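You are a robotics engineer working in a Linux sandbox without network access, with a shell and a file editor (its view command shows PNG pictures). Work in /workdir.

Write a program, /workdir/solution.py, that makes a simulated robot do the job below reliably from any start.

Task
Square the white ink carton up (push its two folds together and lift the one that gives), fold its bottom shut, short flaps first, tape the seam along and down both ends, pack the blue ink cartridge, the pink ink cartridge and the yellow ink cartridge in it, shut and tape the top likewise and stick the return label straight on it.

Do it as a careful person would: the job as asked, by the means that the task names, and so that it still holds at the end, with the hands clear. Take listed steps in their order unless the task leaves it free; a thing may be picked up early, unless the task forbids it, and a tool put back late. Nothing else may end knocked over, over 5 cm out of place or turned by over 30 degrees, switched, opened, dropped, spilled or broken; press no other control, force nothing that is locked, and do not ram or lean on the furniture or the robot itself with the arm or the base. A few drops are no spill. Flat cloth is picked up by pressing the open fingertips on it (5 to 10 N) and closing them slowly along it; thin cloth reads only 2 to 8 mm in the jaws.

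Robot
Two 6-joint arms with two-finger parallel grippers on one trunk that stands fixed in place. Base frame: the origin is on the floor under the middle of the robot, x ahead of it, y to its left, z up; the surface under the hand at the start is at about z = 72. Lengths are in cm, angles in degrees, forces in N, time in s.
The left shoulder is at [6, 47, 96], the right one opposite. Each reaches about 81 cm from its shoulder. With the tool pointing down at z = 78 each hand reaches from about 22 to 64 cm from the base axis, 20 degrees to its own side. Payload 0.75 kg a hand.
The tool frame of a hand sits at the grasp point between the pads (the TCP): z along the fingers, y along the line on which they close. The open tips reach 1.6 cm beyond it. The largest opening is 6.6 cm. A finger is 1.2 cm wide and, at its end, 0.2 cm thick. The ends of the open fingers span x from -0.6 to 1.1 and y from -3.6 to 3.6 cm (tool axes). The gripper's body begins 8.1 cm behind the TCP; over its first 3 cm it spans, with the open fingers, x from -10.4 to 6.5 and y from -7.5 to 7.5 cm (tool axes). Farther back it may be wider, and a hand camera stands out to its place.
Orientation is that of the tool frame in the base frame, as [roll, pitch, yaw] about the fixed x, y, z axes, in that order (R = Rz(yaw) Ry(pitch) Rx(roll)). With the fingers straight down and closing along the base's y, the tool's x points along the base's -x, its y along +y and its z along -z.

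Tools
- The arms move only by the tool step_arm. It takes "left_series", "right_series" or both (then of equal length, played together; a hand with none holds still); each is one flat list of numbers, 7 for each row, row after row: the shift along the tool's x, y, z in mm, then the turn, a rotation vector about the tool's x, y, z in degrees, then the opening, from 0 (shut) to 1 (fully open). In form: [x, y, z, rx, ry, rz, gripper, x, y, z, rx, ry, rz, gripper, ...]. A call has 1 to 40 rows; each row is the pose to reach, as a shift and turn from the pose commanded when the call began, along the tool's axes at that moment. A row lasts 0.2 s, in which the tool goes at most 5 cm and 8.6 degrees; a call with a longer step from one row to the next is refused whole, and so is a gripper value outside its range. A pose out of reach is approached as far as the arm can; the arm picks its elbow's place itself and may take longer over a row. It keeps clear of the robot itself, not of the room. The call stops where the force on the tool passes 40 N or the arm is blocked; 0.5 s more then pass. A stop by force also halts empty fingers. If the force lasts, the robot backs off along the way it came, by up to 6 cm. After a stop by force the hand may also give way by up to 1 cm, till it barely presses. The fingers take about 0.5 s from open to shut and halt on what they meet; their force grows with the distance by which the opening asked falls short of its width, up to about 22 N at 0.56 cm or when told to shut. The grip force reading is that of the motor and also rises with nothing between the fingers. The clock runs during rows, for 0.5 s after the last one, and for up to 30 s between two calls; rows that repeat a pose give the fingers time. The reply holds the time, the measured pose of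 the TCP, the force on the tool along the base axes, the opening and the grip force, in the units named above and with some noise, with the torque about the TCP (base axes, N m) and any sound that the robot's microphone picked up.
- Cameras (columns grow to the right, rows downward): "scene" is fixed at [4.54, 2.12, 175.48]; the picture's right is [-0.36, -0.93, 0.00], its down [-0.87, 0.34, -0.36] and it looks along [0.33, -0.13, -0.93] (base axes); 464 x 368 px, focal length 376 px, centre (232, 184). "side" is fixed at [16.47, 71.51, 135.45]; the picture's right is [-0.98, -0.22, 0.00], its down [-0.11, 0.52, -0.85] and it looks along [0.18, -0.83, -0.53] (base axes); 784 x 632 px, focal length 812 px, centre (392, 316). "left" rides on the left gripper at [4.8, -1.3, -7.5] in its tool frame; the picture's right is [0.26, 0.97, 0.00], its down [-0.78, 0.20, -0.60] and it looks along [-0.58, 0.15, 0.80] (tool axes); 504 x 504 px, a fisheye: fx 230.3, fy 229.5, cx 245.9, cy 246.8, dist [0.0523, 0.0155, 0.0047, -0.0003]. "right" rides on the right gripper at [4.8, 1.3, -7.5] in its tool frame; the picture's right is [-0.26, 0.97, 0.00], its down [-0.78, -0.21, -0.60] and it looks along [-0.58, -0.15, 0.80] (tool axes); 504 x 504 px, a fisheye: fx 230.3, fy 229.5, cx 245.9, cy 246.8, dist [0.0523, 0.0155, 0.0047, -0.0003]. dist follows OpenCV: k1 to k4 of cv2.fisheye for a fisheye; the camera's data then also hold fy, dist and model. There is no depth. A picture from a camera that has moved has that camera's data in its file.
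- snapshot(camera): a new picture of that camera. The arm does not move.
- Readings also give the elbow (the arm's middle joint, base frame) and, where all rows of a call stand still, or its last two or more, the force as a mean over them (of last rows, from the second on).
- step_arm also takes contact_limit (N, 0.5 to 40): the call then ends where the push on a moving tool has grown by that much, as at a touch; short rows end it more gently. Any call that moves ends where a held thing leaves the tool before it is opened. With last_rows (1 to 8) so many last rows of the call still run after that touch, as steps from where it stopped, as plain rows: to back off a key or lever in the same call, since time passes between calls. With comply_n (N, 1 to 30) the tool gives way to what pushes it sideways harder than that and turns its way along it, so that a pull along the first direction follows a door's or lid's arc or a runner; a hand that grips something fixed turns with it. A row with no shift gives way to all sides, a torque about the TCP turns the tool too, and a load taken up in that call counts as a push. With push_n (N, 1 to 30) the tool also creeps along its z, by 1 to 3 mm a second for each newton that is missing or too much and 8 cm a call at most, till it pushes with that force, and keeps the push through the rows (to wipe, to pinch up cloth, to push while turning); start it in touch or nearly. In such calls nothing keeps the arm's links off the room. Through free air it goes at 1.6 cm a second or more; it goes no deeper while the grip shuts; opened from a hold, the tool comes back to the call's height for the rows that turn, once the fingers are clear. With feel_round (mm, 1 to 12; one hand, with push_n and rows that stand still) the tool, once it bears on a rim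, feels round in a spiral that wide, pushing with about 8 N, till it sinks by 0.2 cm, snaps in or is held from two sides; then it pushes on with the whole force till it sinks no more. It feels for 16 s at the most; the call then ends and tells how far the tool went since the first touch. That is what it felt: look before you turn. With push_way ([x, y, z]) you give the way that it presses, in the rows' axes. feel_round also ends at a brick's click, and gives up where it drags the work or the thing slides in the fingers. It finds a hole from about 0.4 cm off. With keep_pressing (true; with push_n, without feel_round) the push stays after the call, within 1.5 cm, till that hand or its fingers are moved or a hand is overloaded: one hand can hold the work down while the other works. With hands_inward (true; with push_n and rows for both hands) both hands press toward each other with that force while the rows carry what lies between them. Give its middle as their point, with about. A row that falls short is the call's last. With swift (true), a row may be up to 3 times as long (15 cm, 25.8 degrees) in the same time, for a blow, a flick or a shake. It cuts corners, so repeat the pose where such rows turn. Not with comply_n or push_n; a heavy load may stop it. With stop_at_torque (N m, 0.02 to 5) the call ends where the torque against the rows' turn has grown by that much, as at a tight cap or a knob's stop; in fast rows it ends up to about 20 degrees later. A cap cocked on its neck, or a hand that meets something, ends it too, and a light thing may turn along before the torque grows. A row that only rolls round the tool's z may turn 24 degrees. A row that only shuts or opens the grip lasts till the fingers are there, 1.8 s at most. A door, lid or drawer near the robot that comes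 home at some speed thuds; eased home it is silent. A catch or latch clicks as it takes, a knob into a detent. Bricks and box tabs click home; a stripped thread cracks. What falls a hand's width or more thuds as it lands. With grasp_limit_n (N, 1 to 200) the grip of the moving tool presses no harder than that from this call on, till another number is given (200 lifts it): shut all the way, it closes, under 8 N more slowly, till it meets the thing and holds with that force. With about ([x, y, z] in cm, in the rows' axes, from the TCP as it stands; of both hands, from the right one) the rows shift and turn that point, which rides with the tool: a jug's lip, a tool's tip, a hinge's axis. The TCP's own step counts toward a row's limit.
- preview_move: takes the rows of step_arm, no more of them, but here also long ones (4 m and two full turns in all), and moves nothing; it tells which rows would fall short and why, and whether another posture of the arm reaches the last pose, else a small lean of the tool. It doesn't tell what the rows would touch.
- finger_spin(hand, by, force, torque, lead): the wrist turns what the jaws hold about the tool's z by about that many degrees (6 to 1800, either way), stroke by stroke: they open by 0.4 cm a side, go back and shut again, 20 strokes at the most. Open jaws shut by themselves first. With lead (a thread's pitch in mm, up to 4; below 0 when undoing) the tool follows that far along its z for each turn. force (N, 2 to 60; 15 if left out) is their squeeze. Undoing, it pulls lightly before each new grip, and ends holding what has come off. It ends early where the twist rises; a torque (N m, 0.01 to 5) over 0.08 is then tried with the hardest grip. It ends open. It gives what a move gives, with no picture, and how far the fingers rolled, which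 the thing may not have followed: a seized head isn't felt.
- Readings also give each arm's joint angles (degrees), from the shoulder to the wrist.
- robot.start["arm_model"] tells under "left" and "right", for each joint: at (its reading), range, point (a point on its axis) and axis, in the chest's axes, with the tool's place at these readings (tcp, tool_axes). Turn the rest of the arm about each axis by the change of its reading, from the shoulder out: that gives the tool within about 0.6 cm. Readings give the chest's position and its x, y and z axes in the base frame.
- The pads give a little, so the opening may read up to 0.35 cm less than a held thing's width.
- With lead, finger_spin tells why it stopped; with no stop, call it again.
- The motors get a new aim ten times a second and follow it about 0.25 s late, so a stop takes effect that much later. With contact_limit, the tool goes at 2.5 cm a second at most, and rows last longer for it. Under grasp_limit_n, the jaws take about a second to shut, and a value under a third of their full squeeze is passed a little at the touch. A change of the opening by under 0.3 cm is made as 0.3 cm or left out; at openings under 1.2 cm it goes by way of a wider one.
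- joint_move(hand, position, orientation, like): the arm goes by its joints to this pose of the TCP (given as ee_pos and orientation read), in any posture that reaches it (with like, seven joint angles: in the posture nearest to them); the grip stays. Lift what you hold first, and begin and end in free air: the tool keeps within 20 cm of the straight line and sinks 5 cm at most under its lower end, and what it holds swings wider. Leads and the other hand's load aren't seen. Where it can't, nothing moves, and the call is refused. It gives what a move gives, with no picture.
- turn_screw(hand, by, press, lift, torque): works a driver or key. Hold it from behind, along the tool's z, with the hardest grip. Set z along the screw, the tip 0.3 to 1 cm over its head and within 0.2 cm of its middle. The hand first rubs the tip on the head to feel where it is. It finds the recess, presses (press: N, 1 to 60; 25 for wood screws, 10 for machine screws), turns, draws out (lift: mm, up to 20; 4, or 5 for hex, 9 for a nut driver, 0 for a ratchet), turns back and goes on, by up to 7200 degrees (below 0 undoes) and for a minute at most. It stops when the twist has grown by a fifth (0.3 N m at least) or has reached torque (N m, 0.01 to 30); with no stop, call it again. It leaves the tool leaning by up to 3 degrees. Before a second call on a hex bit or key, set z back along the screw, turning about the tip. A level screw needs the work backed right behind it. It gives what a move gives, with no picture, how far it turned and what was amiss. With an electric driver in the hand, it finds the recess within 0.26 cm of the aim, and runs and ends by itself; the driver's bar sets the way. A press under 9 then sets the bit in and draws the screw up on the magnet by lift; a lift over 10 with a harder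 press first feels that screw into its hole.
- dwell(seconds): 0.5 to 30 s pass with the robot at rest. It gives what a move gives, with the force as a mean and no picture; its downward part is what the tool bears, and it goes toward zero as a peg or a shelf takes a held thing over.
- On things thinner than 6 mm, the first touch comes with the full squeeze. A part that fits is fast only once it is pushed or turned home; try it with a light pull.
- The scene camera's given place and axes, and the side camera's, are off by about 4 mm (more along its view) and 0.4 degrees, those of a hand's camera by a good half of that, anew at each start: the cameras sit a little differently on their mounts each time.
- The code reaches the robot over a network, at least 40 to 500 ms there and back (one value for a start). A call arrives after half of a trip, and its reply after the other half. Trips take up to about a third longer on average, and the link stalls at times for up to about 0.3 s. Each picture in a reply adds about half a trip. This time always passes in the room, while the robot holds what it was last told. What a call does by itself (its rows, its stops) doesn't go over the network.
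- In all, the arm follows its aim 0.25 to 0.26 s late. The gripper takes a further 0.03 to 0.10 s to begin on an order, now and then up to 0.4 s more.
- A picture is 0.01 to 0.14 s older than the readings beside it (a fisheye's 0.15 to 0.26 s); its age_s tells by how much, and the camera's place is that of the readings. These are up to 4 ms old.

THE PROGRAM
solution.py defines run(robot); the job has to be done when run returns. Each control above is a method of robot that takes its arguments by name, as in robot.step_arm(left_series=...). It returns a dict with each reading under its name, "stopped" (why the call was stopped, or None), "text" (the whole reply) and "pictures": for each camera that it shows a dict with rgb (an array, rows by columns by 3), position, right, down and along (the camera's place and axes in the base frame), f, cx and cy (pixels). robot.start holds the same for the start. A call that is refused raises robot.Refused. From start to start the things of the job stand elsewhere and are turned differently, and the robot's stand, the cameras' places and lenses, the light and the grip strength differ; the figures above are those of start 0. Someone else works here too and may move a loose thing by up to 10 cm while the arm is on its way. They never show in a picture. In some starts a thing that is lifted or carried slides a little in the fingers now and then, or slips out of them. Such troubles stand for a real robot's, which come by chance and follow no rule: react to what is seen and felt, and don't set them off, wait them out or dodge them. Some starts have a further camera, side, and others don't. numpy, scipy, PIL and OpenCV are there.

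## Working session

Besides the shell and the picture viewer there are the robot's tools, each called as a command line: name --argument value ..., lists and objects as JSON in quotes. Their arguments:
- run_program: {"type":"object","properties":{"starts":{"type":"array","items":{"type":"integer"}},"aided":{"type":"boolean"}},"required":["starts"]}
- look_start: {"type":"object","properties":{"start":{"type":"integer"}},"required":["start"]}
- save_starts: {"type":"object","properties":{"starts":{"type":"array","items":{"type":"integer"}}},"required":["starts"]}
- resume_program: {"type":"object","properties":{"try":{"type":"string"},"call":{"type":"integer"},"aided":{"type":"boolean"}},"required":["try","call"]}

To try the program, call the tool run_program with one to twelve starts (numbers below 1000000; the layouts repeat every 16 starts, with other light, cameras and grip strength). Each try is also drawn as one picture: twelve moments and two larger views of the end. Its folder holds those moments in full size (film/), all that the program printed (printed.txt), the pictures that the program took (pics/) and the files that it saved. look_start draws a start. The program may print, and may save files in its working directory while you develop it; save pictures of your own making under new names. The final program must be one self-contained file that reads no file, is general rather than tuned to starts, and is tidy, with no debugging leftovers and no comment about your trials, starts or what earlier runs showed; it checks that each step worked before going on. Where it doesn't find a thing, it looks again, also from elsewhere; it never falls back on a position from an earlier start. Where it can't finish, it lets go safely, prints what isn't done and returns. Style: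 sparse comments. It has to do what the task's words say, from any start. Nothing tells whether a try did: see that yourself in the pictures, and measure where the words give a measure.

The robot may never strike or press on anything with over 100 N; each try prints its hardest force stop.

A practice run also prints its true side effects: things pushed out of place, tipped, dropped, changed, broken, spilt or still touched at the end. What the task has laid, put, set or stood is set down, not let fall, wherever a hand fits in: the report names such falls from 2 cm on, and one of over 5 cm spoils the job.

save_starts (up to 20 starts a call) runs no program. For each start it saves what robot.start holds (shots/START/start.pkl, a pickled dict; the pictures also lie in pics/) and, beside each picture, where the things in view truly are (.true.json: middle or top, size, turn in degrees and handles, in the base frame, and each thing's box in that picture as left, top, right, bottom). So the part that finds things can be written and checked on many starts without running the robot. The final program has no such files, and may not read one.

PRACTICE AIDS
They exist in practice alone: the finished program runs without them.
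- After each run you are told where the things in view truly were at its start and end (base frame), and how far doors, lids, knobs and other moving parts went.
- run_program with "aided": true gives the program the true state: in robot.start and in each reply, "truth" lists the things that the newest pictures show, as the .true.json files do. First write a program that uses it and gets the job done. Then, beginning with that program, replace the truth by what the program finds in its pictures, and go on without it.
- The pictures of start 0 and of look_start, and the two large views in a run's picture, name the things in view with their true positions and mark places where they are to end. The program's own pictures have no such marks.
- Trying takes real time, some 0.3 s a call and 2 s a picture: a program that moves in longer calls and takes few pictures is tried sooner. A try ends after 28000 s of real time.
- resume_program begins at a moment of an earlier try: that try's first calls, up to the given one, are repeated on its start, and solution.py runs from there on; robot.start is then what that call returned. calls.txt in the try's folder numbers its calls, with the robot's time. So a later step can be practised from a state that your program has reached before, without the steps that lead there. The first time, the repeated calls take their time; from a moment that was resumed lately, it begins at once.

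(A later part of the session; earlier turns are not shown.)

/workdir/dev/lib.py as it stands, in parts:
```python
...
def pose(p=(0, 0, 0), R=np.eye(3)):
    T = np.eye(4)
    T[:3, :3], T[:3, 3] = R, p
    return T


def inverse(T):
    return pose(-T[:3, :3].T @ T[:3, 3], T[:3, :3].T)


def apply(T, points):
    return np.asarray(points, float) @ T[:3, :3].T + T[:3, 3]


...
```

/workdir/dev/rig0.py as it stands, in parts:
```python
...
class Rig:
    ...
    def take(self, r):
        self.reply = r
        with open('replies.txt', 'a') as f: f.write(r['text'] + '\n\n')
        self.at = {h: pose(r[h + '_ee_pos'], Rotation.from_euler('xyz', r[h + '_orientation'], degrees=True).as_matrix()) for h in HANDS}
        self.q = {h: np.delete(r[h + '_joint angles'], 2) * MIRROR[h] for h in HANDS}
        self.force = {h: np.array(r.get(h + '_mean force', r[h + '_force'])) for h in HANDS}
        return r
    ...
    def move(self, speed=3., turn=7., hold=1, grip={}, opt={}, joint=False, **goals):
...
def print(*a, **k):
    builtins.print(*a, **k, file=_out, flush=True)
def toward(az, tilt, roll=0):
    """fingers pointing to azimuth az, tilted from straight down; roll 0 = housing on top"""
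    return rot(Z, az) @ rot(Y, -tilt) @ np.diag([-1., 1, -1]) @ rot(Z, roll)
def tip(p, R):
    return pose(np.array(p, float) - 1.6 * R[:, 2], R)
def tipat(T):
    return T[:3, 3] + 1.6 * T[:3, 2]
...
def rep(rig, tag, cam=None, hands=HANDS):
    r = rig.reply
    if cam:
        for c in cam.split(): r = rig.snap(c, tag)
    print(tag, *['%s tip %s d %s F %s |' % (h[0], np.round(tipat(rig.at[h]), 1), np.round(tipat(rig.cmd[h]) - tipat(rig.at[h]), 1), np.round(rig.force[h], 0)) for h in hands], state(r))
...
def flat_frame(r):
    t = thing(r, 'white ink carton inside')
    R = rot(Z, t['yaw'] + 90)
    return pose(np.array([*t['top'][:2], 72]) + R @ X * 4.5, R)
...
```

View /workdir/v/a.png

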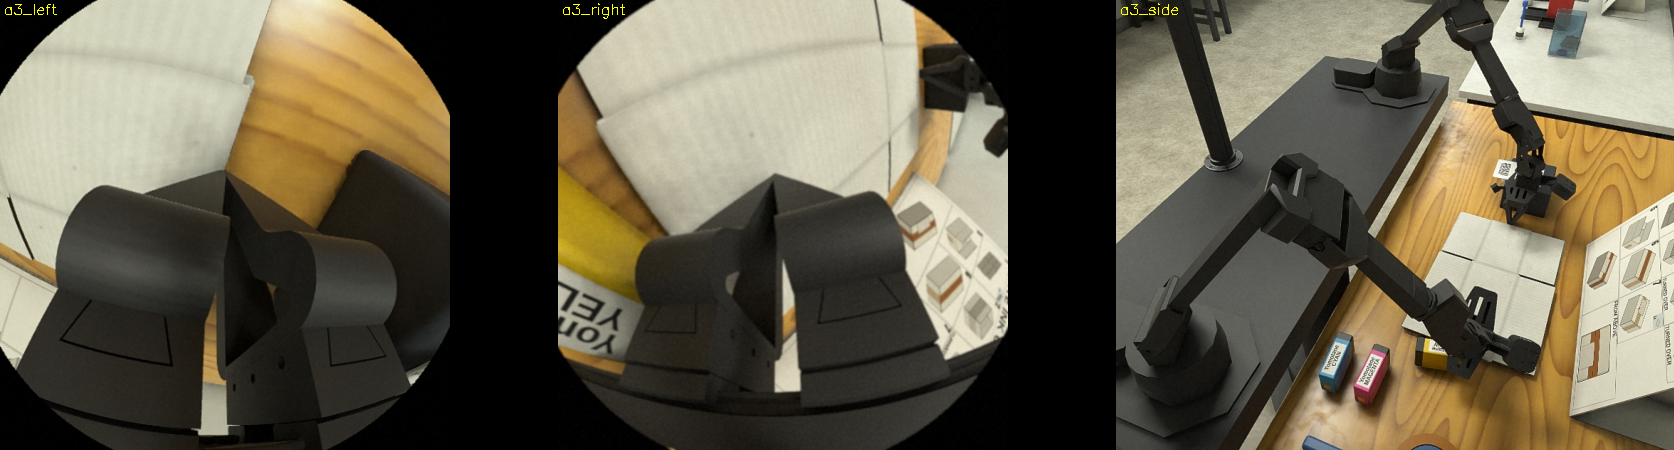

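```bash
cd /workdir; ls; ls dev runs; cat dev/lib.py
```

```text
dev
pics
runs
shots
solution.py
start0
v
dev:
a1.py
a2.py
a3.py
a4.py
base0.py
e1.py
e2.py
e3.py
e3b.py
e4.py
e5.py
e6.py
last.sh
lib.py
rig0.py
sheet.py

runs:
002_start0
003_start0
003_start2
004_start0
005_start0
006_start0
007_start0
008_start0
009_start0
010_start14
import math

import cv2
import numpy as np
from scipy.optimize import least_squares
from scipy.spatial.transform import Rotation

HANDS = ('left', 'right')
X, Y, Z = np.eye(3)


def unit(v):
    v = np.asarray(v, float)
    return v / np.linalg.norm(v)


def from_rotvec(v):
    return cv2.Rodrigues(np.radians(np.asarray(v, float)))[0]


def rot(axis, degrees):
    return from_rotvec(unit(axis) * degrees)


def rotvec(R):
    return Rotation.from_matrix(R).as_rotvec(degrees=True)


def pose(p=(0, 0, 0), R=np.eye(3)):
    T = np.eye(4)
    T[:3, :3], T[:3, 3] = R, p
    return T


def inverse(T):
    return pose(-T[:3, :3].T @ T[:3, 3], T[:3, :3].T)


def apply(T, points):
    return np.asarray(points, float) @ T[:3, :3].T + T[:3, 3]


def shifted(T, d):
    return pose(T[:3, 3] + d, T[:3, :3])


def aim(z, x):
    """Tool axes with the fingers along z and the tool's x as near to x as can be."""
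    z = unit(z)
    x = unit(np.asarray(x, float) - z * np.dot(x, z))
    return np.column_stack([x, np.cross(z, x), z])


def blend(A, B, s):
    turn = rotvec(A[:3, :3].T @ B[:3, :3])
    return pose(A[:3, 3] + s * (B[:3, 3] - A[:3, 3]), A[:3, :3] @ from_rotvec(s * turn))


def gap(A, B):
    cos = ((A[:3, :3] * B[:3, :3]).sum() - 1) / 2
    return np.linalg.norm(A[:3, 3] - B[:3, 3]), math.degrees(math.acos(min(1, max(-1, cos))))


def wrap(degrees, period=360):
    return (degrees + period / 2) % period - period / 2


UPPER, FORE, HAND, CRANK = 30.59, 30.0, 19.97, 11.23
LIMITS = np.array([[-175, 175], [-104, 70], [2, 178], [-175, 175], [-105, 126], [-175, 175]], float)
TOOL_AT_ZERO = np.array([[0, 0, 1], [0, 1, 0], [-1, 0, 0]], float)
SHOULDER = {'left': np.array([6., 47, 96]), 'right': np.array([6., -47, 96])}
MIRROR = {'left': np.array([-1, 1, 1, -1, 1, -1]), 'right': np.ones(6)}


def chain(hand, q):
    """The tool's pose, and each joint's point and axis."""
    R0 = rot(Z, q[0])
    s = SHOULDER[hand]
    elbow = s + R0 @ rot(Y, q[1] + CRANK) @ Z * UPPER
    R2 = R0 @ rot(Y, q[1] + q[2] - 90)
    wrist = elbow + R2 @ X * FORE
    R3 = R2 @ rot(X, q[3])
    R5 = R3 @ rot(Y, q[4]) @ rot(X, q[5])
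    points = np.array([s, s, elbow, wrist, wrist, wrist])
    axes = np.array([Z, R0 @ Y, R0 @ Y, R2 @ X, R3 @ Y, R5 @ X])
    return pose(wrist + R5 @ X * HAND, R5 @ TOOL_AT_ZERO), points, axes


def solve_joints(hand, T, near):
    """Joint angles for a pose on the branch nearest to given ones, and the reach to spare in cm."""
    w = T[:3, 3] - HAND * T[:3, 2] - SHOULDER[hand]
    waist = math.degrees(math.atan2(w[1], w[0]))
    r, d = math.hypot(w[0], w[1]), np.linalg.norm(w)
    spare = UPPER + FORE - d
    d = min(d, UPPER + FORE - 1e-3)
    rise = math.degrees(math.atan2(w[2], r))
    at_shoulder = math.degrees(math.acos(np.clip((UPPER**2 + d * d - FORE**2) / (2 * UPPER * d), -1, 1)))
    at_wrist = math.degrees(math.acos(np.clip((FORE**2 + d * d - UPPER**2) / (2 * FORE * d), -1, 1)))
    shoulder = 90 - rise - at_shoulder - CRANK
    slope = at_wrist - rise
    M = (rot(Z, waist) @ rot(Y, slope)).T @ T[:3, :3] @ TOOL_AT_ZERO.T
    bend = math.degrees(math.acos(np.clip(M[0, 0], -1, 1)))
    roll = math.degrees(math.atan2(M[1, 0], -M[2, 0]))
    spin = math.degrees(math.atan2(M[0, 1], M[0, 2]))
    options = []
    for flip in (0, 1):
        q = np.array([waist, shoulder, slope + 90 - shoulder, roll + 180 * flip, bend * (1 - 2 * flip), spin + 180 * flip])
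        options.append(near + wrap(q - near))
    return min(options, key=lambda q: np.abs(q - near).sum()), spare


class Camera:
    def __init__(self, picture):
        self.rgb = picture.get('rgb')
        axes = np.column_stack([picture['right'], picture['down'], picture['along']])
        self.T = pose(picture['position'], Rotation.from_matrix(axes).as_matrix())
        self.focal = np.array([picture['f'], picture.get('fy', picture['f'])])
        self.centre = np.array([picture['cx'], picture['cy']])
        self.dist = np.array(picture['dist']) if picture.get('model') == 'fisheye' else None

    def bent(self, angle):
        return angle * (1 + sum(k * angle**(2 * i + 2) for i, k in enumerate(self.dist)))

    def project(self, points):
        p = apply(inverse(self.T), points)
        if self.dist is None:
            return p[..., :2] / p[..., 2:] * self.focal + self.centre
        r = np.maximum(np.linalg.norm(p[..., :2], axis=-1, keepdims=True), 1e-9)
        return p[..., :2] / r * self.bent(np.arctan2(r, p[..., 2:])) * self.focal + self.centre

    def rays(self, pixels):
        u = (np.asarray(pixels, float) - self.centre) / self.focal
        r = np.maximum(np.linalg.norm(u, axis=-1, keepdims=True), 1e-9)
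        if self.dist is None:
            angle = np.arctan(r)
        else:
            table = np.linspace(0, 1.7, 400)
            angle = np.interp(r, self.bent(table), table)
        return np.concatenate([u / r * np.sin(angle), np.cos(angle)], -1) @ self.T[:3, :3].T

    def on_plane(self, pixels, point, normal=Z):
        d = self.rays(pixels)
        o = self.T[:3, 3]
        return o + d * (np.dot(np.asarray(point) - o, normal) / (d @ normal))[..., None]

    def sample(self, points, image=None):
        uv = self.project(points).astype(np.float32)
        return cv2.remap(self.rgb if image is None else image, uv[..., 0], uv[..., 1], cv2.INTER_LINEAR)
```

```bash
cd /workdir; cat dev/rig0.py; cat dev/e6.py; cat dev/sheet.py dev/last.sh
```

```text
import pickle, re
def best_joints(h, T, near):
    q = solve_joints(h, T, near)[0]
    opts = [wrap(q), wrap(q * [1, 1, 1, 1, -1, 1] + [0, 0, 0, 180, 0, 180])]
    return min(opts, key=lambda q: np.abs(q - near).sum() + 30 * np.maximum(0, np.maximum(LIMITS[:, 0] + 25 - q, q - LIMITS[:, 1] + 25))[3:].sum())
np.set_printoptions(precision=2, suppress=True, linewidth=200)
class Rig:
    def __init__(self, robot):
        self.robot = robot
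        self.log = []
        self.cmd = {}
        self.take(robot.start)
        self.cmd = {h: self.at[h].copy() for h in HANDS}
        self.grip = {h: 1.0 for h in HANDS}
        self.qc = {h: solve_joints(h, self.cmd[h], self.q[h])[0] for h in HANDS}
    def take(self, r):
        self.reply = r
        with open('replies.txt', 'a') as f: f.write(r['text'] + '\n\n')
        self.at = {h: pose(r[h + '_ee_pos'], Rotation.from_euler('xyz', r[h + '_orientation'], degrees=True).as_matrix()) for h in HANDS}
        self.q = {h: np.delete(r[h + '_joint angles'], 2) * MIRROR[h] for h in HANDS}
        self.force = {h: np.array(r.get(h + '_mean force', r[h + '_force'])) for h in HANDS}
        return r
    def note(self, tag=''):
        self.log.append(dict(tag=tag, cmd={h: self.cmd[h].copy() for h in HANDS}, r={k: v for k, v in self.reply.items() if k not in ('text', 'pictures')}))
        pickle.dump(self.log, open('log.pkl', 'wb'))
    def play(self, paths, **opt):
        n = max(len(p) for p in paths.values())
        for i in range(0, n, 40):
            series = {}
            for h, p in paths.items():
                rows = []
                for T, g, q in p[i:i + 40]:
                    D = inverse(self.cmd[h]) @ T
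                    rows += [*(D[:3, 3] * 10), *rotvec(D[:3, :3]), g]
                series[h + '_series'] = [round(float(v), 4) for v in rows]
            r = self.take(self.robot.step_arm(**series, **opt))
            short = re.search(r'out of reach.*?row (\d+)', r['text'])
            for h, p in paths.items():
                self.cmd[h], self.grip[h], self.qc[h] = p[i:i + 40][int(short[1]) - 1 if short else -1]
                if r['stopped']:
                    self.cmd[h], self.qc[h] = self.at[h].copy(), self.q[h].copy()
            extra = [l for l in r['text'].split('\n') if not re.match(r'(left|right)_|chest|stops so far|time_s|(left|right) joints allow', l)]
            if extra: print('  !!', extra)
            if r['stopped'] or short:
                break
        for h in paths:
            if np.abs(self.q[h] - self.qc[h]).max() > 25:
                print('  !! posture', h, self.q[h], self.qc[h])
                self.qc[h] = solve_joints(h, self.cmd[h], self.q[h])[0]
        self.note()
        return r
    def rows(self, curves, speed, turn, grip, start):
        """curves: hand -> f(s, q_near) -> (T, q)"""
        def cost(a, b):
            c = 0
            for h in curves:
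                d, t = gap(a[h][0], b[h][0])
                c = max(c, d / speed, t / turn, np.abs(a[h][1] - b[h][1]).max() / 14)
            return c
        out, s, ds, last = [], 0., 1., start
        while s < 1 - 1e-9:
            ds = min(ds * 1.5, 1 - s)
            for _ in range(12):
                new = {h: f(s + ds, last[h][1]) for h, f in curves.items()}
                c = cost(last, new)
                if c <= 1: break
                ds *= max(0.3, 0.97 / c)
            s += ds; last = new
            out.append(new)
        return out
    def move(self, speed=3., turn=7., hold=1, grip={}, opt={}, joint=False, **goals):
        goals = {h: g if isinstance(g, list) else [g] for h, g in goals.items()}
        last = {h: (self.cmd[h], self.qc[h]) for h in goals}
        out = []
        for k in range(max(len(g) for g in goals.values())):
            curves = {}
            for h, g in goals.items():
                G = g[min(k, len(g) - 1)]
                A, qa = last[h]
                if joint or G.shape == (6,):
                    qb = G if G.shape == (6,) else best_joints(h, G, qa)
                    fix = inverse(chain(h, qa)[0]) @ A
                    curves[h] = lambda s, near, h=h, qa=qa, qb=qb: (chain(h, qa + s * (qb - qa))[0], qa + s * (qb - qa))
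                else:
                    curves[h] = lambda s, near, h=h, A=A, G=G: (blend(A, G, s), solve_joints(h, blend(A, G, s), near)[0])
            out += self.rows(curves, speed, turn, grip, last)
            last = out[-1]
        out += [out[-1]] * hold
        paths = {h: [(o[h][0], grip.get(h, self.grip[h]), o[h][1]) for o in out] for h in goals}
        for h in goals:
            Q = np.array([p[2] for p in paths[h]])
            if (Q < LIMITS[:, 0]).any() or (Q > LIMITS[:, 1]).any(): print('  !! limits', h, Q.min(0), Q.max(0))
        return self.play(paths, **opt)
    def jaws(self, n=4, opt={}, **g):
        return self.move(hold=n, grip=g, opt=opt, **{h: self.cmd[h] for h in g})
    def jm(self, h, T, like=None):
        k = {}
        if like is not None:
            k['like'] = [float(v) for v in np.insert(np.array(like) * MIRROR[h], 2, 0)]
        try:
            r = self.take(self.robot.joint_move(hand=h, position=[float(v) for v in T[:3, 3]], orientation=[float(v) for v in Rotation.from_matrix(T[:3, :3]).as_euler('xyz', degrees=True)], **k))
            self.cmd[h] = T.copy(); self.qc[h] = solve_joints(h, T, self.q[h])[0]
            return r
        except self.robot.Refused as e:
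            print('refused', e)
    def snap(self, cam, tag=''):
        r = self.robot.snapshot(camera=cam)
        p = r['pictures'][cam]
        if tag:
            pickle.dump(dict(pic=p, cmd=dict(self.cmd), at=dict(self.at), q=dict(self.q), truth=r.get('truth')), open(f'{tag}_{cam}.pkl', 'wb'))
            cv2.imwrite(f'{tag}_{cam}.png', p['rgb'][..., ::-1])
        return r
    def show(self, tag=''):
        for h in HANDS:
            print(tag, h, 'cmd', self.cmd[h][:3, 3], 'at', self.at[h][:3, 3], 'ang %.1f' % gap(self.cmd[h], self.at[h])[1], 'F', self.force[h], 'q', self.q[h], 'open', self.reply[h + '_opening'], self.reply[h + '_grip_force'], 't', self.reply['time_s'])
def truth(r, *keys):
    for t in r.get('truth') or []:
        if any(k in t['name'] for k in keys):
            print('   ', t['name'].replace('white ink carton', 'C'), {k: v for k, v in t.items() if k in ('centre', 'top', 'yaw', 'tilt', 'now', 'handles', 'size')})
CAM_AT = {'left': np.array([4.8, -1.3, -7.5]), 'right': np.array([4.8, 1.3, -7.5])}
def look_pose(h, eye, target, xhint):
    R = aim(np.array(target, float) - eye, xhint)
    return pose(np.array(eye, float) - R @ CAM_AT[h], R)
import builtins
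_out = open('out.txt', 'w')
def print(*a, **k):
    builtins.print(*a, **k, file=_out, flush=True)
def toward(az, tilt, roll=0):
    """fingers pointing to azimuth az, tilted from straight down; roll 0 = housing on top"""
    return rot(Z, az) @ rot(Y, -tilt) @ np.diag([-1., 1, -1]) @ rot(Z, roll)
def tip(p, R):
    return pose(np.array(p, float) - 1.6 * R[:, 2], R)
def tipat(T):
    return T[:3, 3] + 1.6 * T[:3, 2]
SHORT = {'left wall': 'LW', 'right wall': 'RW', 'back wall': 'BW', 'left bottom flap': 'lb', 'right bottom flap': 'rb', 'front bottom flap': 'fb', 'back bottom flap': 'bb', 'left top flap': 'lt', 'right top flap': 'rt', 'front top flap': 'ft', 'back top flap': 'bt'}
def state(r):
    s = ''
    for t in sorted(r.get('truth') or [], key=lambda t: t['name']):
        n = t['name'].replace('white ink carton', '').strip()
        if n in SHORT: s += ' %s=%d' % (SHORT[n], t['now'])
        elif n == '': s += ' C=%s/%s/%s' % (t['centre'], t['yaw'], t['tilt'])
        elif n == 'inside': s += ' in=%s/%s' % (t['top'], t['yaw'])
    return s
def rep(rig, tag, cam=None, hands=HANDS):
    r = rig.reply
    if cam:
        for c in cam.split(): r = rig.snap(c, tag)
    print(tag, *['%s tip %s d %s F %s |' % (h[0], np.round(tipat(rig.at[h]), 1), np.round(tipat(rig.cmd[h]) - tipat(rig.at[h]), 1), np.round(rig.force[h], 0)) for h in hands], state(r))
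def thing(r, name):
    for t in r['truth']:
        if t['name'] == name: return t
def flat_frame(r):
    t = thing(r, 'white ink carton inside')
    R = rot(Z, t['yaw'] + 90)
    return pose(np.array([*t['top'][:2], 72]) + R @ X * 4.5, R)
_state = state
def state(r, keep=None):
    return re.sub(r' (\w\w)=-?0\b', '', _state(r))
def run(robot):
    rig = Rig(robot)
    C = flat_frame(robot.start)
    RL, RR = toward(-90, 5, -90), toward(90, 40, 90)
    P = lambda y, z, R: C @ tip([0, y, z], R)
    rig.move(left=P(12.5, 12, RL), right=P(-27.5, 12, RR), grip={'left': 0, 'right': 0}, joint=True)
    rig.move(left=P(12.5, -.4, RL), right=P(-27.5, -.2, RR), speed=1.5, hold=3)
    rep(rig, 'a0')
    rig.move(left=P(11.8, -.4, RL), right=P(-25.5, 0.1, RR), speed=.5, hold=3)
    rep(rig, 'a1', 'left right')
    rig.move(left=P(11.5, -.4, RL), right=P(-24.5, 1, RR), speed=.5, hold=3)
    rep(rig, 'a2')
    for d in np.arange(0.4, 3, 0.4):
        rig.move(left=P(11.5 - d * .6, -.4, RL), right=P(-24.5 + d, 1.2, RR), speed=.5, hold=3)
        rep(rig, 'd%.1f' % d)
    rep(rig, 'a3', 'left right side')
import sys,glob,os,cv2,numpy as np
# usage: sheet.py out cols scale files...
out,cols,h=sys.argv[1],int(sys.argv[2]),int(sys.argv[3])
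fs=sys.argv[4:]
ims=[]
for f in fs:
    im=cv2.imread(f); s=h/im.shape[0]
    im=cv2.resize(im,None,fx=s,fy=s,interpolation=cv2.INTER_CUBIC if s>1 else cv2.INTER_AREA)
    cv2.putText(im,os.path.basename(f)[:-4],(3,14),0,0.5,(0,255,255),1)
    ims.append(im)
w=max(i.shape[1] for i in ims); hh=max(i.shape[0] for i in ims)
rows=(len(ims)+cols-1)//cols
W=np.zeros((rows*hh,cols*w,3),np.uint8)
for k,i in enumerate(ims): W[k//cols*hh:k//cols*hh+i.shape[0],k%cols*w:k%cols*w+i.shape[1]]=i
cv2.imwrite(out,W)
#!/bin/bash
ls -d /workdir/runs/* | sort -V | tail -1
```

View /workdir/start0/pics/000_side.png

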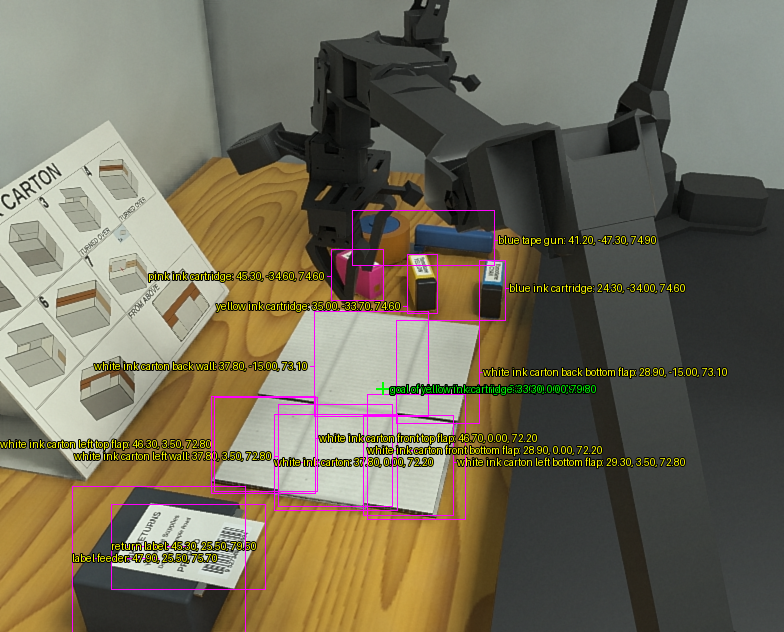

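View /workdir/start0/pics/000_scene.png

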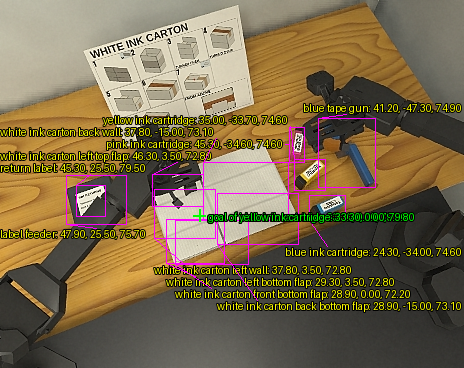

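```bash
cd /workdir; ls v; ls shots/0 shots/0/pics; python3 - <<'E'
import json,glob
for s in range(16):
    f=sorted(glob.glob(f'shots/{s}/pics/*side*.true.json'))[0]
    T=json.load(open(f))
    T=T if isinstance(T,list) else T.get('things',T)
    d={t['name']:t for t in T}
    def c(n):
        t=d.get(n)
        if not t: return '-'
        p=t.get('centre') or t.get('top')
        return '%.0f,%.0f/%.0f'%(p[0],p[1],t.get('yaw',0))
    print(s,'C',c('white ink carton'),'b',c('blue ink cartridge'),'p',c('pink ink cartridge'),'y',c('yellow ink cartridge'),'gun',c('blue tape gun'),'lab',c('return label'),[k for k in d if 'carton' not in k and 'cartridge' not in k and k not in('blue tape gun','return label','label feeder')])
print(json.dumps(T)[:2500])
E
```

```text
a.png
b.png
l.png
scenes0.png
scenes1.png
sides0.png
sides1.png
shots/0:
pics
start.pkl

shots/0/pics:
000_left.json
000_left.png
000_left.true.json
000_right.json
000_right.png
000_right.true.json
000_scene.json
000_scene.png
000_scene.true.json
000_side.json
000_side.png
000_side.true.json
0 C 38,0/-90 b 24,-34/3 p 45,-35/-123 y 35,-34/21 gun 41,-47/-2 lab 45,26/-90 []
1 C - b 35,-34/-19 p 41,-34/9 y 54,-31/166 gun - lab 67,24/-88 []
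2 C 43,0/-90 b 35,-32/-170 p 52,-31/-60 y 43,-34/2 gun 46,-47/-2 lab 50,26/-90 []
3 C 48,4/-103 b 29,-34/3 p 36,-34/-2 y 45,-33/-74 gun 46,-47/-2 lab 50,26/-90 []
4 C 38,0/-90 b 24,-34/3 p 31,-34/-2 y 44,-30/88 gun 41,-47/-2 lab 45,26/-90 []
5 C - b 24,-34/3 p 31,-34/-2 y 38,-34/2 gun - lab 45,26/-90 []
6 C - b 24,-34/3 p 31,-34/-2 y 39,-34/69 gun 41,-47/-2 lab 45,26/-90 []
7 C - b 35,-34/-20 p 46,-33/16 y 56,-34/62 gun - lab 65,24/-57 []
8 C 49,2/-111 b 36,-33/2 p 43,-36/-5 y 58,-31/-140 gun 50,-52/11 lab 67,25/-93 []
9 C 46,0/-110 b 36,-32/18 p 64,-29/-27 y 44,-32/2 gun 63,-45/-3 lab 59,27/-58 []
10 C - b 34,-37/2 p 58,-37/-176 y 43,-33/-174 gun - lab 57,30/-119 []
11 C - b 34,-34/3 p 56,-34/-82 y 48,-34/2 gun 51,-47/-2 lab 55,26/-90 []
12 C 38,0/-90 b 24,-34/3 p 31,-34/-2 y 47,-36/78 gun 41,-47/-2 lab 45,26/-90 []
13 C 38,0/-90 b 24,-34/3 p 36,-33/26 y 46,-35/-58 gun 41,-47/-2 lab 45,26/-90 []
14 C - b 24,-34/3 p 31,-34/-2 y 41,-32/86 gun 41,-47/-2 lab 45,26/-90 []
15 C - b 38,-34/23 p 48,-36/1 y 56,-33/-7 gun 55,-48/0 lab 50,27/-56 []
[{"name": "blue ink cartridge", "centre": [38.2, -34.1, 74.6], "size": [3.0, 9.0, 5.2], "yaw": 23.0, "tilt": 0, "foot_top_z": [72.0, 77.2], "box": [372, 496, 436, 589]}, {"name": "white ink carton inside", "top": [40.1, -2.9, 79.8], "size": [20.8, 13.8], "yaw": -71.0}, {"name": "pink ink cartridge", "centre": [48.0, -35.5, 74.6], "size": [3.0, 9.0, 5.2], "yaw": 1.0, "tilt": 0, "foot_top_z": [72.0, 77.2], "box": [465, 492, 516, 588]}, {"name": "yellow ink cartridge", "centre": [56.5, -33.1, 74.6], "size": [3.0, 9.0, 5.2], "yaw": -7.0, "tilt": 0, "foot_top_z": [72.0, 77.2], "box": [530, 467, 578, 556]}, {"name": "return label", "centre": [49.8, 27.1, 79.5], "size": [7.6, 11.4, 0.0], "yaw": -56.0, "tilt": 0, "foot_top_z": [79.4, 79.6], "box":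 [377, 204, 439, 242]}, {"name": "white ink carton left bottom flap", "centre": [35.1, -0.9, 72.8], "handles": [[33.1, -4.1, 72.9]], "moves": "turns", "axis": [0.32, -0.95, 0.03], "pivot": [38.7, 0.3, 72.8], "now": 0.0, "shut_open": [90.0, 0.0], "box": [301, 330, 386, 399]}, {"name": "white ink carton front bottom flap", "centre": [35.9, -4.4, 72.2], "handles": [[31.9, -1.9, 72.2]], "moves": "turns", "axis": [-0.32, 0.95, 0.0], "pivot": [39.5, -3.1, 72.2], "now": 0.0, "shut_open": [90.0, 0.0], "box": [299, 344, 383, 437]}, {"name": "white ink carton left wall", "centre": [43.2, 1.8, 72.8], "moves": "turns", "axis": [-0.95, -0.32, 0.0], "pivot": [45.6, -5.3, 72.9], "now": 2.0, "shut_open": [90.0, 0.0], "box": [351, 310, 441, 381]}, {"name": "white ink carton back bottom flap", "centre": [40.7, -18.6, 73.1], "handles": [[39.0, -22.9, 73.1]], "moves": "turns", "axis": [0.32, -0.95, 0.0], "pivot": [44.3, -17.3, 73.1], "now": 0.0, "shut_open": [90.0, 0.0], "box": [339, 383, 467, 516]}, {"name": "white ink carton right bottom flap", "centre": [42.2, -21.8, 72.4], "handles": [[38.6, -20.5, 72.4]], "moves": "turns", "axis": [-0.32, 0.95, -0.03], "pivot": [45.8, -20.5, 72.4], "now": -0.0, "shut_open": [90.0, 0.0], "box": [417, 491, 467, 516]}, {"name": "white ink carton left top flap", "centre": [51.2, 4.5, 72.8], "handles": [[54.0, 5.5, 72.8]], "moves": "turns", "axis": [-0.32, 0.95, -0.03], "pivot": [47.6, 3.3, 72.8], "now": 0.0, "shut_open": [90.0, 0.0], "box": [395, 298, 481, 360]}, {"name": "white ink carton right wall", "centre": [50.2, -19.1, 72.4], "moves": "turns", "axis": [-0.95, -0.32, 0.0], "pivot": [47.8, -11.9, 72.3], "now": 2.0, "shut_open": [90.0, 0.0], "box": [470, 463, 532, 493]}, {"name": "white ink carton back 
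```

```bash
cd /workdir; cat > dev/e7.py <<'E'
def edge(p, R, x=0.9):
    return pose(np.array(p, float) - R @ [x, 0, 1.6], R)
def run(robot):
    rig = Rig(robot)
    C = flat_frame(robot.start)
    RL, RR = toward(-90, 0, 0), toward(90, 20, 180)
    PL = lambda y, z: C @ edge([0, y, z], RL, -0.2)
    PR = lambda y, z: C @ edge([0, y, z], RR, 0.9)
    rig.move(left=PL(12.5, 12), right=PR(-27.0, 12), grip={'left': .6, 'right': .6}, joint=True)
    rig.move(left=PL(12.5, -.3), right=PR(-27.0, .4), speed=1.5, hold=3)
    rep(rig, 'a0', 'left right')
    rig.move(left=PL(11.2, -.3), right=PR(-26, .4), speed=.5, hold=3)
    rep(rig, 'a1', 'left right')
    for d in np.arange(0.4, 3.3, 0.4):
        rig.move(left=PL(11.2 - d * .6, -.3), right=PR(-26 + d, .4 + d * .4), speed=.5, hold=3)
        rep(rig, 'd%.1f' % d)
    rep(rig, 'a3', 'left right side')
E
cat > dev/go.sh <<'E'
#!/bin/bash
cd /workdir; cat dev/lib.py dev/rig0.py "$@" > solution.py; python3 -m py_compile solution.py
E
chmod +x dev/go.sh; dev/go.sh dev/e7.py
```

```text
(no output)
```

run_program --starts '[0]' --aided true

```text
start 0: the program ran to its end; ended at 24 s after 18 calls; force stops 0; side effects: ink carton right is still touched; ink carton left is still touched; picture: runs/011_start0/film.png
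truly, at the start (base frame, cm): white ink carton middle [37.8, 0.0, 72.2], turned -90.0 degrees; blue ink cartridge middle [24.3, -34.0, 74.6], turned 3.0 degrees; white ink carton inside top [33.3, 0.0, 79.8], turned -90.0 degrees; pink ink cartridge middle [45.3, -34.6, 74.6], turned -123.0 degrees; yellow ink cartridge middle [35.0, -33.7, 74.6], turned 21.0 degrees; return label middle [45.3, 25.5, 79.5], turned -90.0 degrees; white ink carton left wall middle [37.8, 3.5, 72.8], turned to 2.0 degrees (shut 90.0, open 0.0); white ink carton left bottom flap middle [29.3, 3.5, 72.8], turned to 0.0 degrees (shut 90.0, open 0.0); white ink carton front bottom flap middle [28.9, 0.0, 72.2], turned to 0.0 degrees (shut 90.0, open 0.0); white ink carton left top flap middle [46.3, 3.5, 72.8], turned to 0.0 degrees (shut 90.0, open 0.0); blue tape gun middle [41.2, -47.3, 74.9], turned -2.0 degrees; white ink carton front top flap middle [46.7, 0.0, 72.2], turned to 0.0 degrees (shut 90.0, open 0.0); white ink carton right bottom flap middle [29.3, -18.5, 72.4], turned to -0.0 degrees (shut 90.0, open 0.0); white ink carton back wall middle [37.8, -15.0, 73.1], turned to 178.0 degrees (shut 90.0, open 0.0); white ink carton back bottom flap middle [28.9, -15.0, 73.1], turned to 0.0 degrees (shut 90.0, open 0.0); label feeder middle [47.9, 25.5, 75.7], turned -90.0 degrees
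truly, at the end (base frame, cm): white ink carton middle [38.5, 0.1, 72.3], turned -90.0 degrees; blue ink cartridge middle [24.3, -34.0, 74.6], turned 3.0 degrees; white ink carton inside top [34.1, 0.2, 79.9], turned -90.0 degrees; pink ink cartridge middle [45.6, -34.6, 74.6], turned -124.0 degrees; yellow ink cartridge middle [33.4, -34.8, 74.6], turned 36.0 degrees; return label middle [45.3, 25.5, 79.5], turned -90.0 degrees; white ink carton left wall middle [38.6, 3.6, 72.9], turned to 2.1 degrees (shut 90.0, open 0.0); white ink carton left top flap middle [47.0, 3.6, 72.9], turned to 0.0 degrees (shut 90.0, open 0.0); white ink carton left bottom flap middle [30.1, 3.6, 72.9], turned to 0.0 degrees (shut 90.0, open 0.0); white ink carton back wall middle [38.5, -14.9, 73.3], turned to 178.0 degrees (shut 90.0, open 0.0); white ink carton front top flap middle [47.4, 0.1, 72.3], turned to -0.0 degrees (shut 90.0, open 0.0); white ink carton front bottom flap middle [29.7, 0.1, 72.3], turned to 0.0 degrees (shut 90.0, open 0.0); white ink carton back bottom flap middle [29.6, -14.9, 73.3], turned to 0.0 degrees (shut 90.0, open 0.0); white ink carton back top flap middle [47.4, -14.9, 73.3], turned to 0.0 degrees (shut 90.0, open 0.0); label feeder middle [47.9, 25.5, 75.7], turned -90.0 degrees; blue tape gun middle [41.2, -47.3, 74.9], turned -2.0 degrees
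truly, parts that move: white ink carton left wall turns from 90 (shut) to 0 (open) degrees: 2 at the start, 2 to 2.1 on the way, 2.1 at the end; white ink carton left bottom flap turns from 90 (shut) to 0 (open) degrees: 0 at the start, 0 to 0 on the way, 0 at the end; white ink carton front bottom flap turns from 90 (shut) to 0 (open) degrees: 0 at the start, 0 to 0 on the way, 0 at the end; white ink carton left top flap turns from 90 (shut) to 0 (open) degrees: 0 at the start, 0 to 0 on the way, 0 at the end; white ink carton front top flap turns from 90 (shut) to 0 (open) degrees: 0 at the start, 0 to 0 on the way, -0 at the end; white ink carton right bottom flap turns from 90 (shut) to 0 (open) degrees: -0 at the start, -0 to -0 on the way, -0 at the end; white ink carton back wall turns from 90 (shut) to 0 (open) degrees: 178 at the start, 178 to 178 on the way, 178 at the end; white ink carton back bottom flap turns from 90 (shut) to 0 (open) degrees: 0 at the start, 0 to 0 on the way, 0 at the end
```

```bash
cd $(/workdir/dev/last.sh); pwd; cat out.txt; python3 /workdir/dev/sheet.py /workdir/v/a.png 3 450 a1_left.png a1_right.png a3_side.png a3_left.png a3_right.png
```

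```text
/workdir/runs/011_start0
a0 l tip [38.  12.3 72.5] d [-0.2  0.4 -0.8] F [-0.  0.  2.] | r tip [ 38.  -27.7  72.9] d [-0.2 -0.1 -0.8] F [-5. -1. 12.] |  C=[37.8, 0.0, 72.2]/-90.0/0 BW=178 in=[33.3, 0.0, 79.8]/-90.0 LW=2 RW=2
a1 l tip [37.9 11.5 72.3] d [-0.1 -0.1 -0.6] F [-4.  6.  2.] | r tip [ 37.8 -27.   72.3] d [ 0.   0.2 -0.2] F [-4. -3.  2.] |  C=[37.8, -0.1, 72.2]/-90.0/0 BW=178 in=[33.3, -0.1, 79.8]/-90.0 LW=2
d0.4 l tip [37.9 11.5 72.3] d [-0.1 -0.3 -0.6] F [-5. 10.  5.] | r tip [ 37.8 -26.9  72.2] d [-0.   0.5  0. ] F [-4. -7.  2.] |  C=[37.8, -0.1, 72.2]/-90.0/0 BW=178 in=[33.3, 0.0, 79.9]/-90.0 LW=2
d0.8 l tip [38.  11.5 72.3] d [-0.2 -0.5 -0.6] F [-7. 13.  7.] | r tip [ 37.9 -26.9  72.3] d [-0.1  0.8  0.1] F [ -4. -10.   1.] |  C=[37.9, -0.1, 72.2]/-90.0/0 BW=178 in=[33.4, 0.0, 79.9]/-90.0 LW=2
d1.2 l tip [38.1 11.4 72.3] d [-0.3 -0.8 -0.6] F [-8. 16. 10.] | r tip [ 37.9 -26.9  72.3] d [-0.1  1.2  0.3] F [ -4. -13.   1.] |  C=[38.0, -0.1, 72.2]/-90.0/0 BW=178 in=[33.5, 0.0, 79.9]/-90.0 LW=2
d1.6 l tip [38.2 11.4 72.3] d [-0.4 -1.  -0.6] F [-9. 19. 12.] | r tip [ 38.1 -26.8  72.3] d [-0.3  1.6  0.4] F [ -4. -18.   1.] |  C=[38.1, -0.1, 72.2]/-90.0/0 BW=178 in=[33.6, 0.0, 79.9]/-90.0 LW=2
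d2.0 l tip [38.3 11.5 72.3] d [-0.5 -1.3 -0.6] F [-9. 22. 12.] | r tip [ 38.1 -26.8  72.3] d [-0.3  1.9  0.5] F [ -4. -21.   1.] |  C=[38.2, 0.0, 72.2]/-90.0/0 BW=178 in=[33.7, 0.0, 79.9]/-90.0 LW=2
d2.4 l tip [38.5 11.5 72.3] d [-0.7 -1.6 -0.6] F [-10.  26.  14.] | r tip [ 38.2 -26.7  72.4] d [-0.4  2.3  0.7] F [ -4. -25.   1.] |  C=[38.3, 0.0, 72.2]/-90.0/0 BW=178 in=[33.8, 0.1, 79.9]/-90.0 LW=2
d2.8 l tip [38.6 11.6 72.3] d [-0.8 -1.8 -0.6] F [-11.  29.  16.] | r tip [ 38.2 -26.7  72.4] d [-0.4  2.6  0.8] F [ -4. -28.   0.] |  C=[38.4, 0.1, 72.2]/-90.0/0 BW=178 in=[33.9, 0.1, 79.9]/-90.0 LW=2
d3.2 l tip [38.7 11.6 72.3] d [-0.9 -2.1 -0.6] F [-12.  33.  18.] | r tip [ 38.4 -26.6  72.5] d [-0.6  3.   0.9] F [ -4. -31.   1.] |  C=[38.5, 0.1, 72.3]/-90.0/0 BW=178 in=[34.1, 0.2, 79.9]/-90.0 LW=2
a3 l tip [38.7 11.6 72.3] d [-0.9 -2.1 -0.6] F [-12.  33.  18.] | r tip [ 38.4 -26.6  72.5] d [-0.6  3.   0.9] F [ -4. -31.   1.] |  C=[38.5, 0.1, 72.3]/-90.0/0 BW=178 in=[34.1, 0.2, 79.9]/-90.0 LW=2
```

View /workdir/v/a.png

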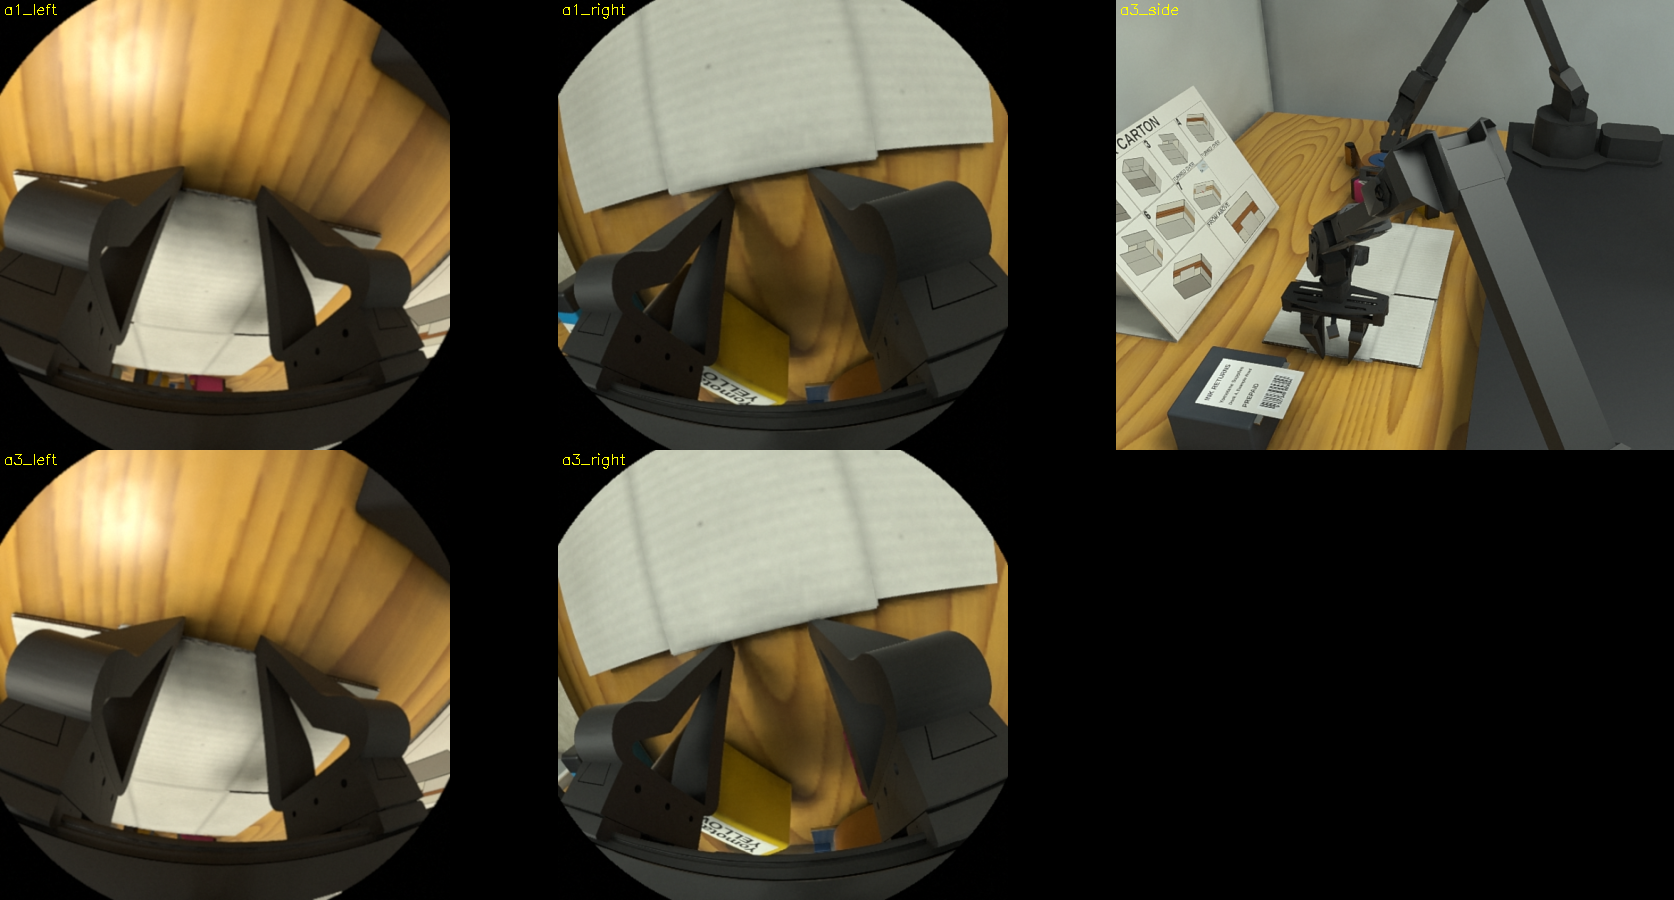

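```bash
cd /workdir; cat > dev/e8.py <<'E'
def run(robot):
    rig = Rig(robot)
    C = flat_frame(robot.start)
    RL, RR = toward(-10, 35, -90), toward(80, 38, 90)
    PL = lambda x, z: C @ tip([x, 0, z], RL)
    PR = lambda y, z: C @ tip([-8.5, y, z], RR)
    rig.move(left=PL(-14, 12), right=PR(-27.5, 12), grip={'left': 0, 'right': 0}, joint=True)
    rig.move(left=PL(-14, -.3), right=PR(-27.5, 1), speed=1.5, hold=3)
    rep(rig, 'a0', 'left right')
    z0 = apply(inverse(C), tipat(rig.at['left']))[2]
    zc = -.3
    for i in range(6):
        z = apply(inverse(C), tipat(rig.at['left']))[2]
        if z > z0 + .5: break
        zc += max(.3, z0 + .7 - z)
        rig.move(left=PL(-14, zc), speed=.5, hold=2)
        rep(rig, 'up')
    rig.move(left=PL(-11.3, zc), speed=.4, hold=2)
    rep(rig, 'in', 'left')
    rig.move(left=PL(-11.5, -.6), right=PR(-27.5, -.1), speed=.4, hold=2)
    rep(rig, 'pin', 'left')
    rig.move(right=PR(-25, 0.1), speed=.4, hold=2)
    rep(rig, 'under', 'right')
    for a in (5, 10, 15, 25, 35, 45):
        rig.move(right=PR(-11 - 13.8 * math.cos(math.radians(a)), 13.8 * math.sin(math.radians(a))), speed=.6, hold=2)
        rep(rig, 'a%d' % a)
    rep(rig, 'a3', 'left right side')
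    rig.move(right=PR(-27, 10), speed=1, hold=2)
    rep(rig, 'free')
    rig.take(robot.dwell(seconds=5))
    rep(rig, 'free5', 'side')
E
dev/go.sh dev/e8.py
```

```text
(no output)
```

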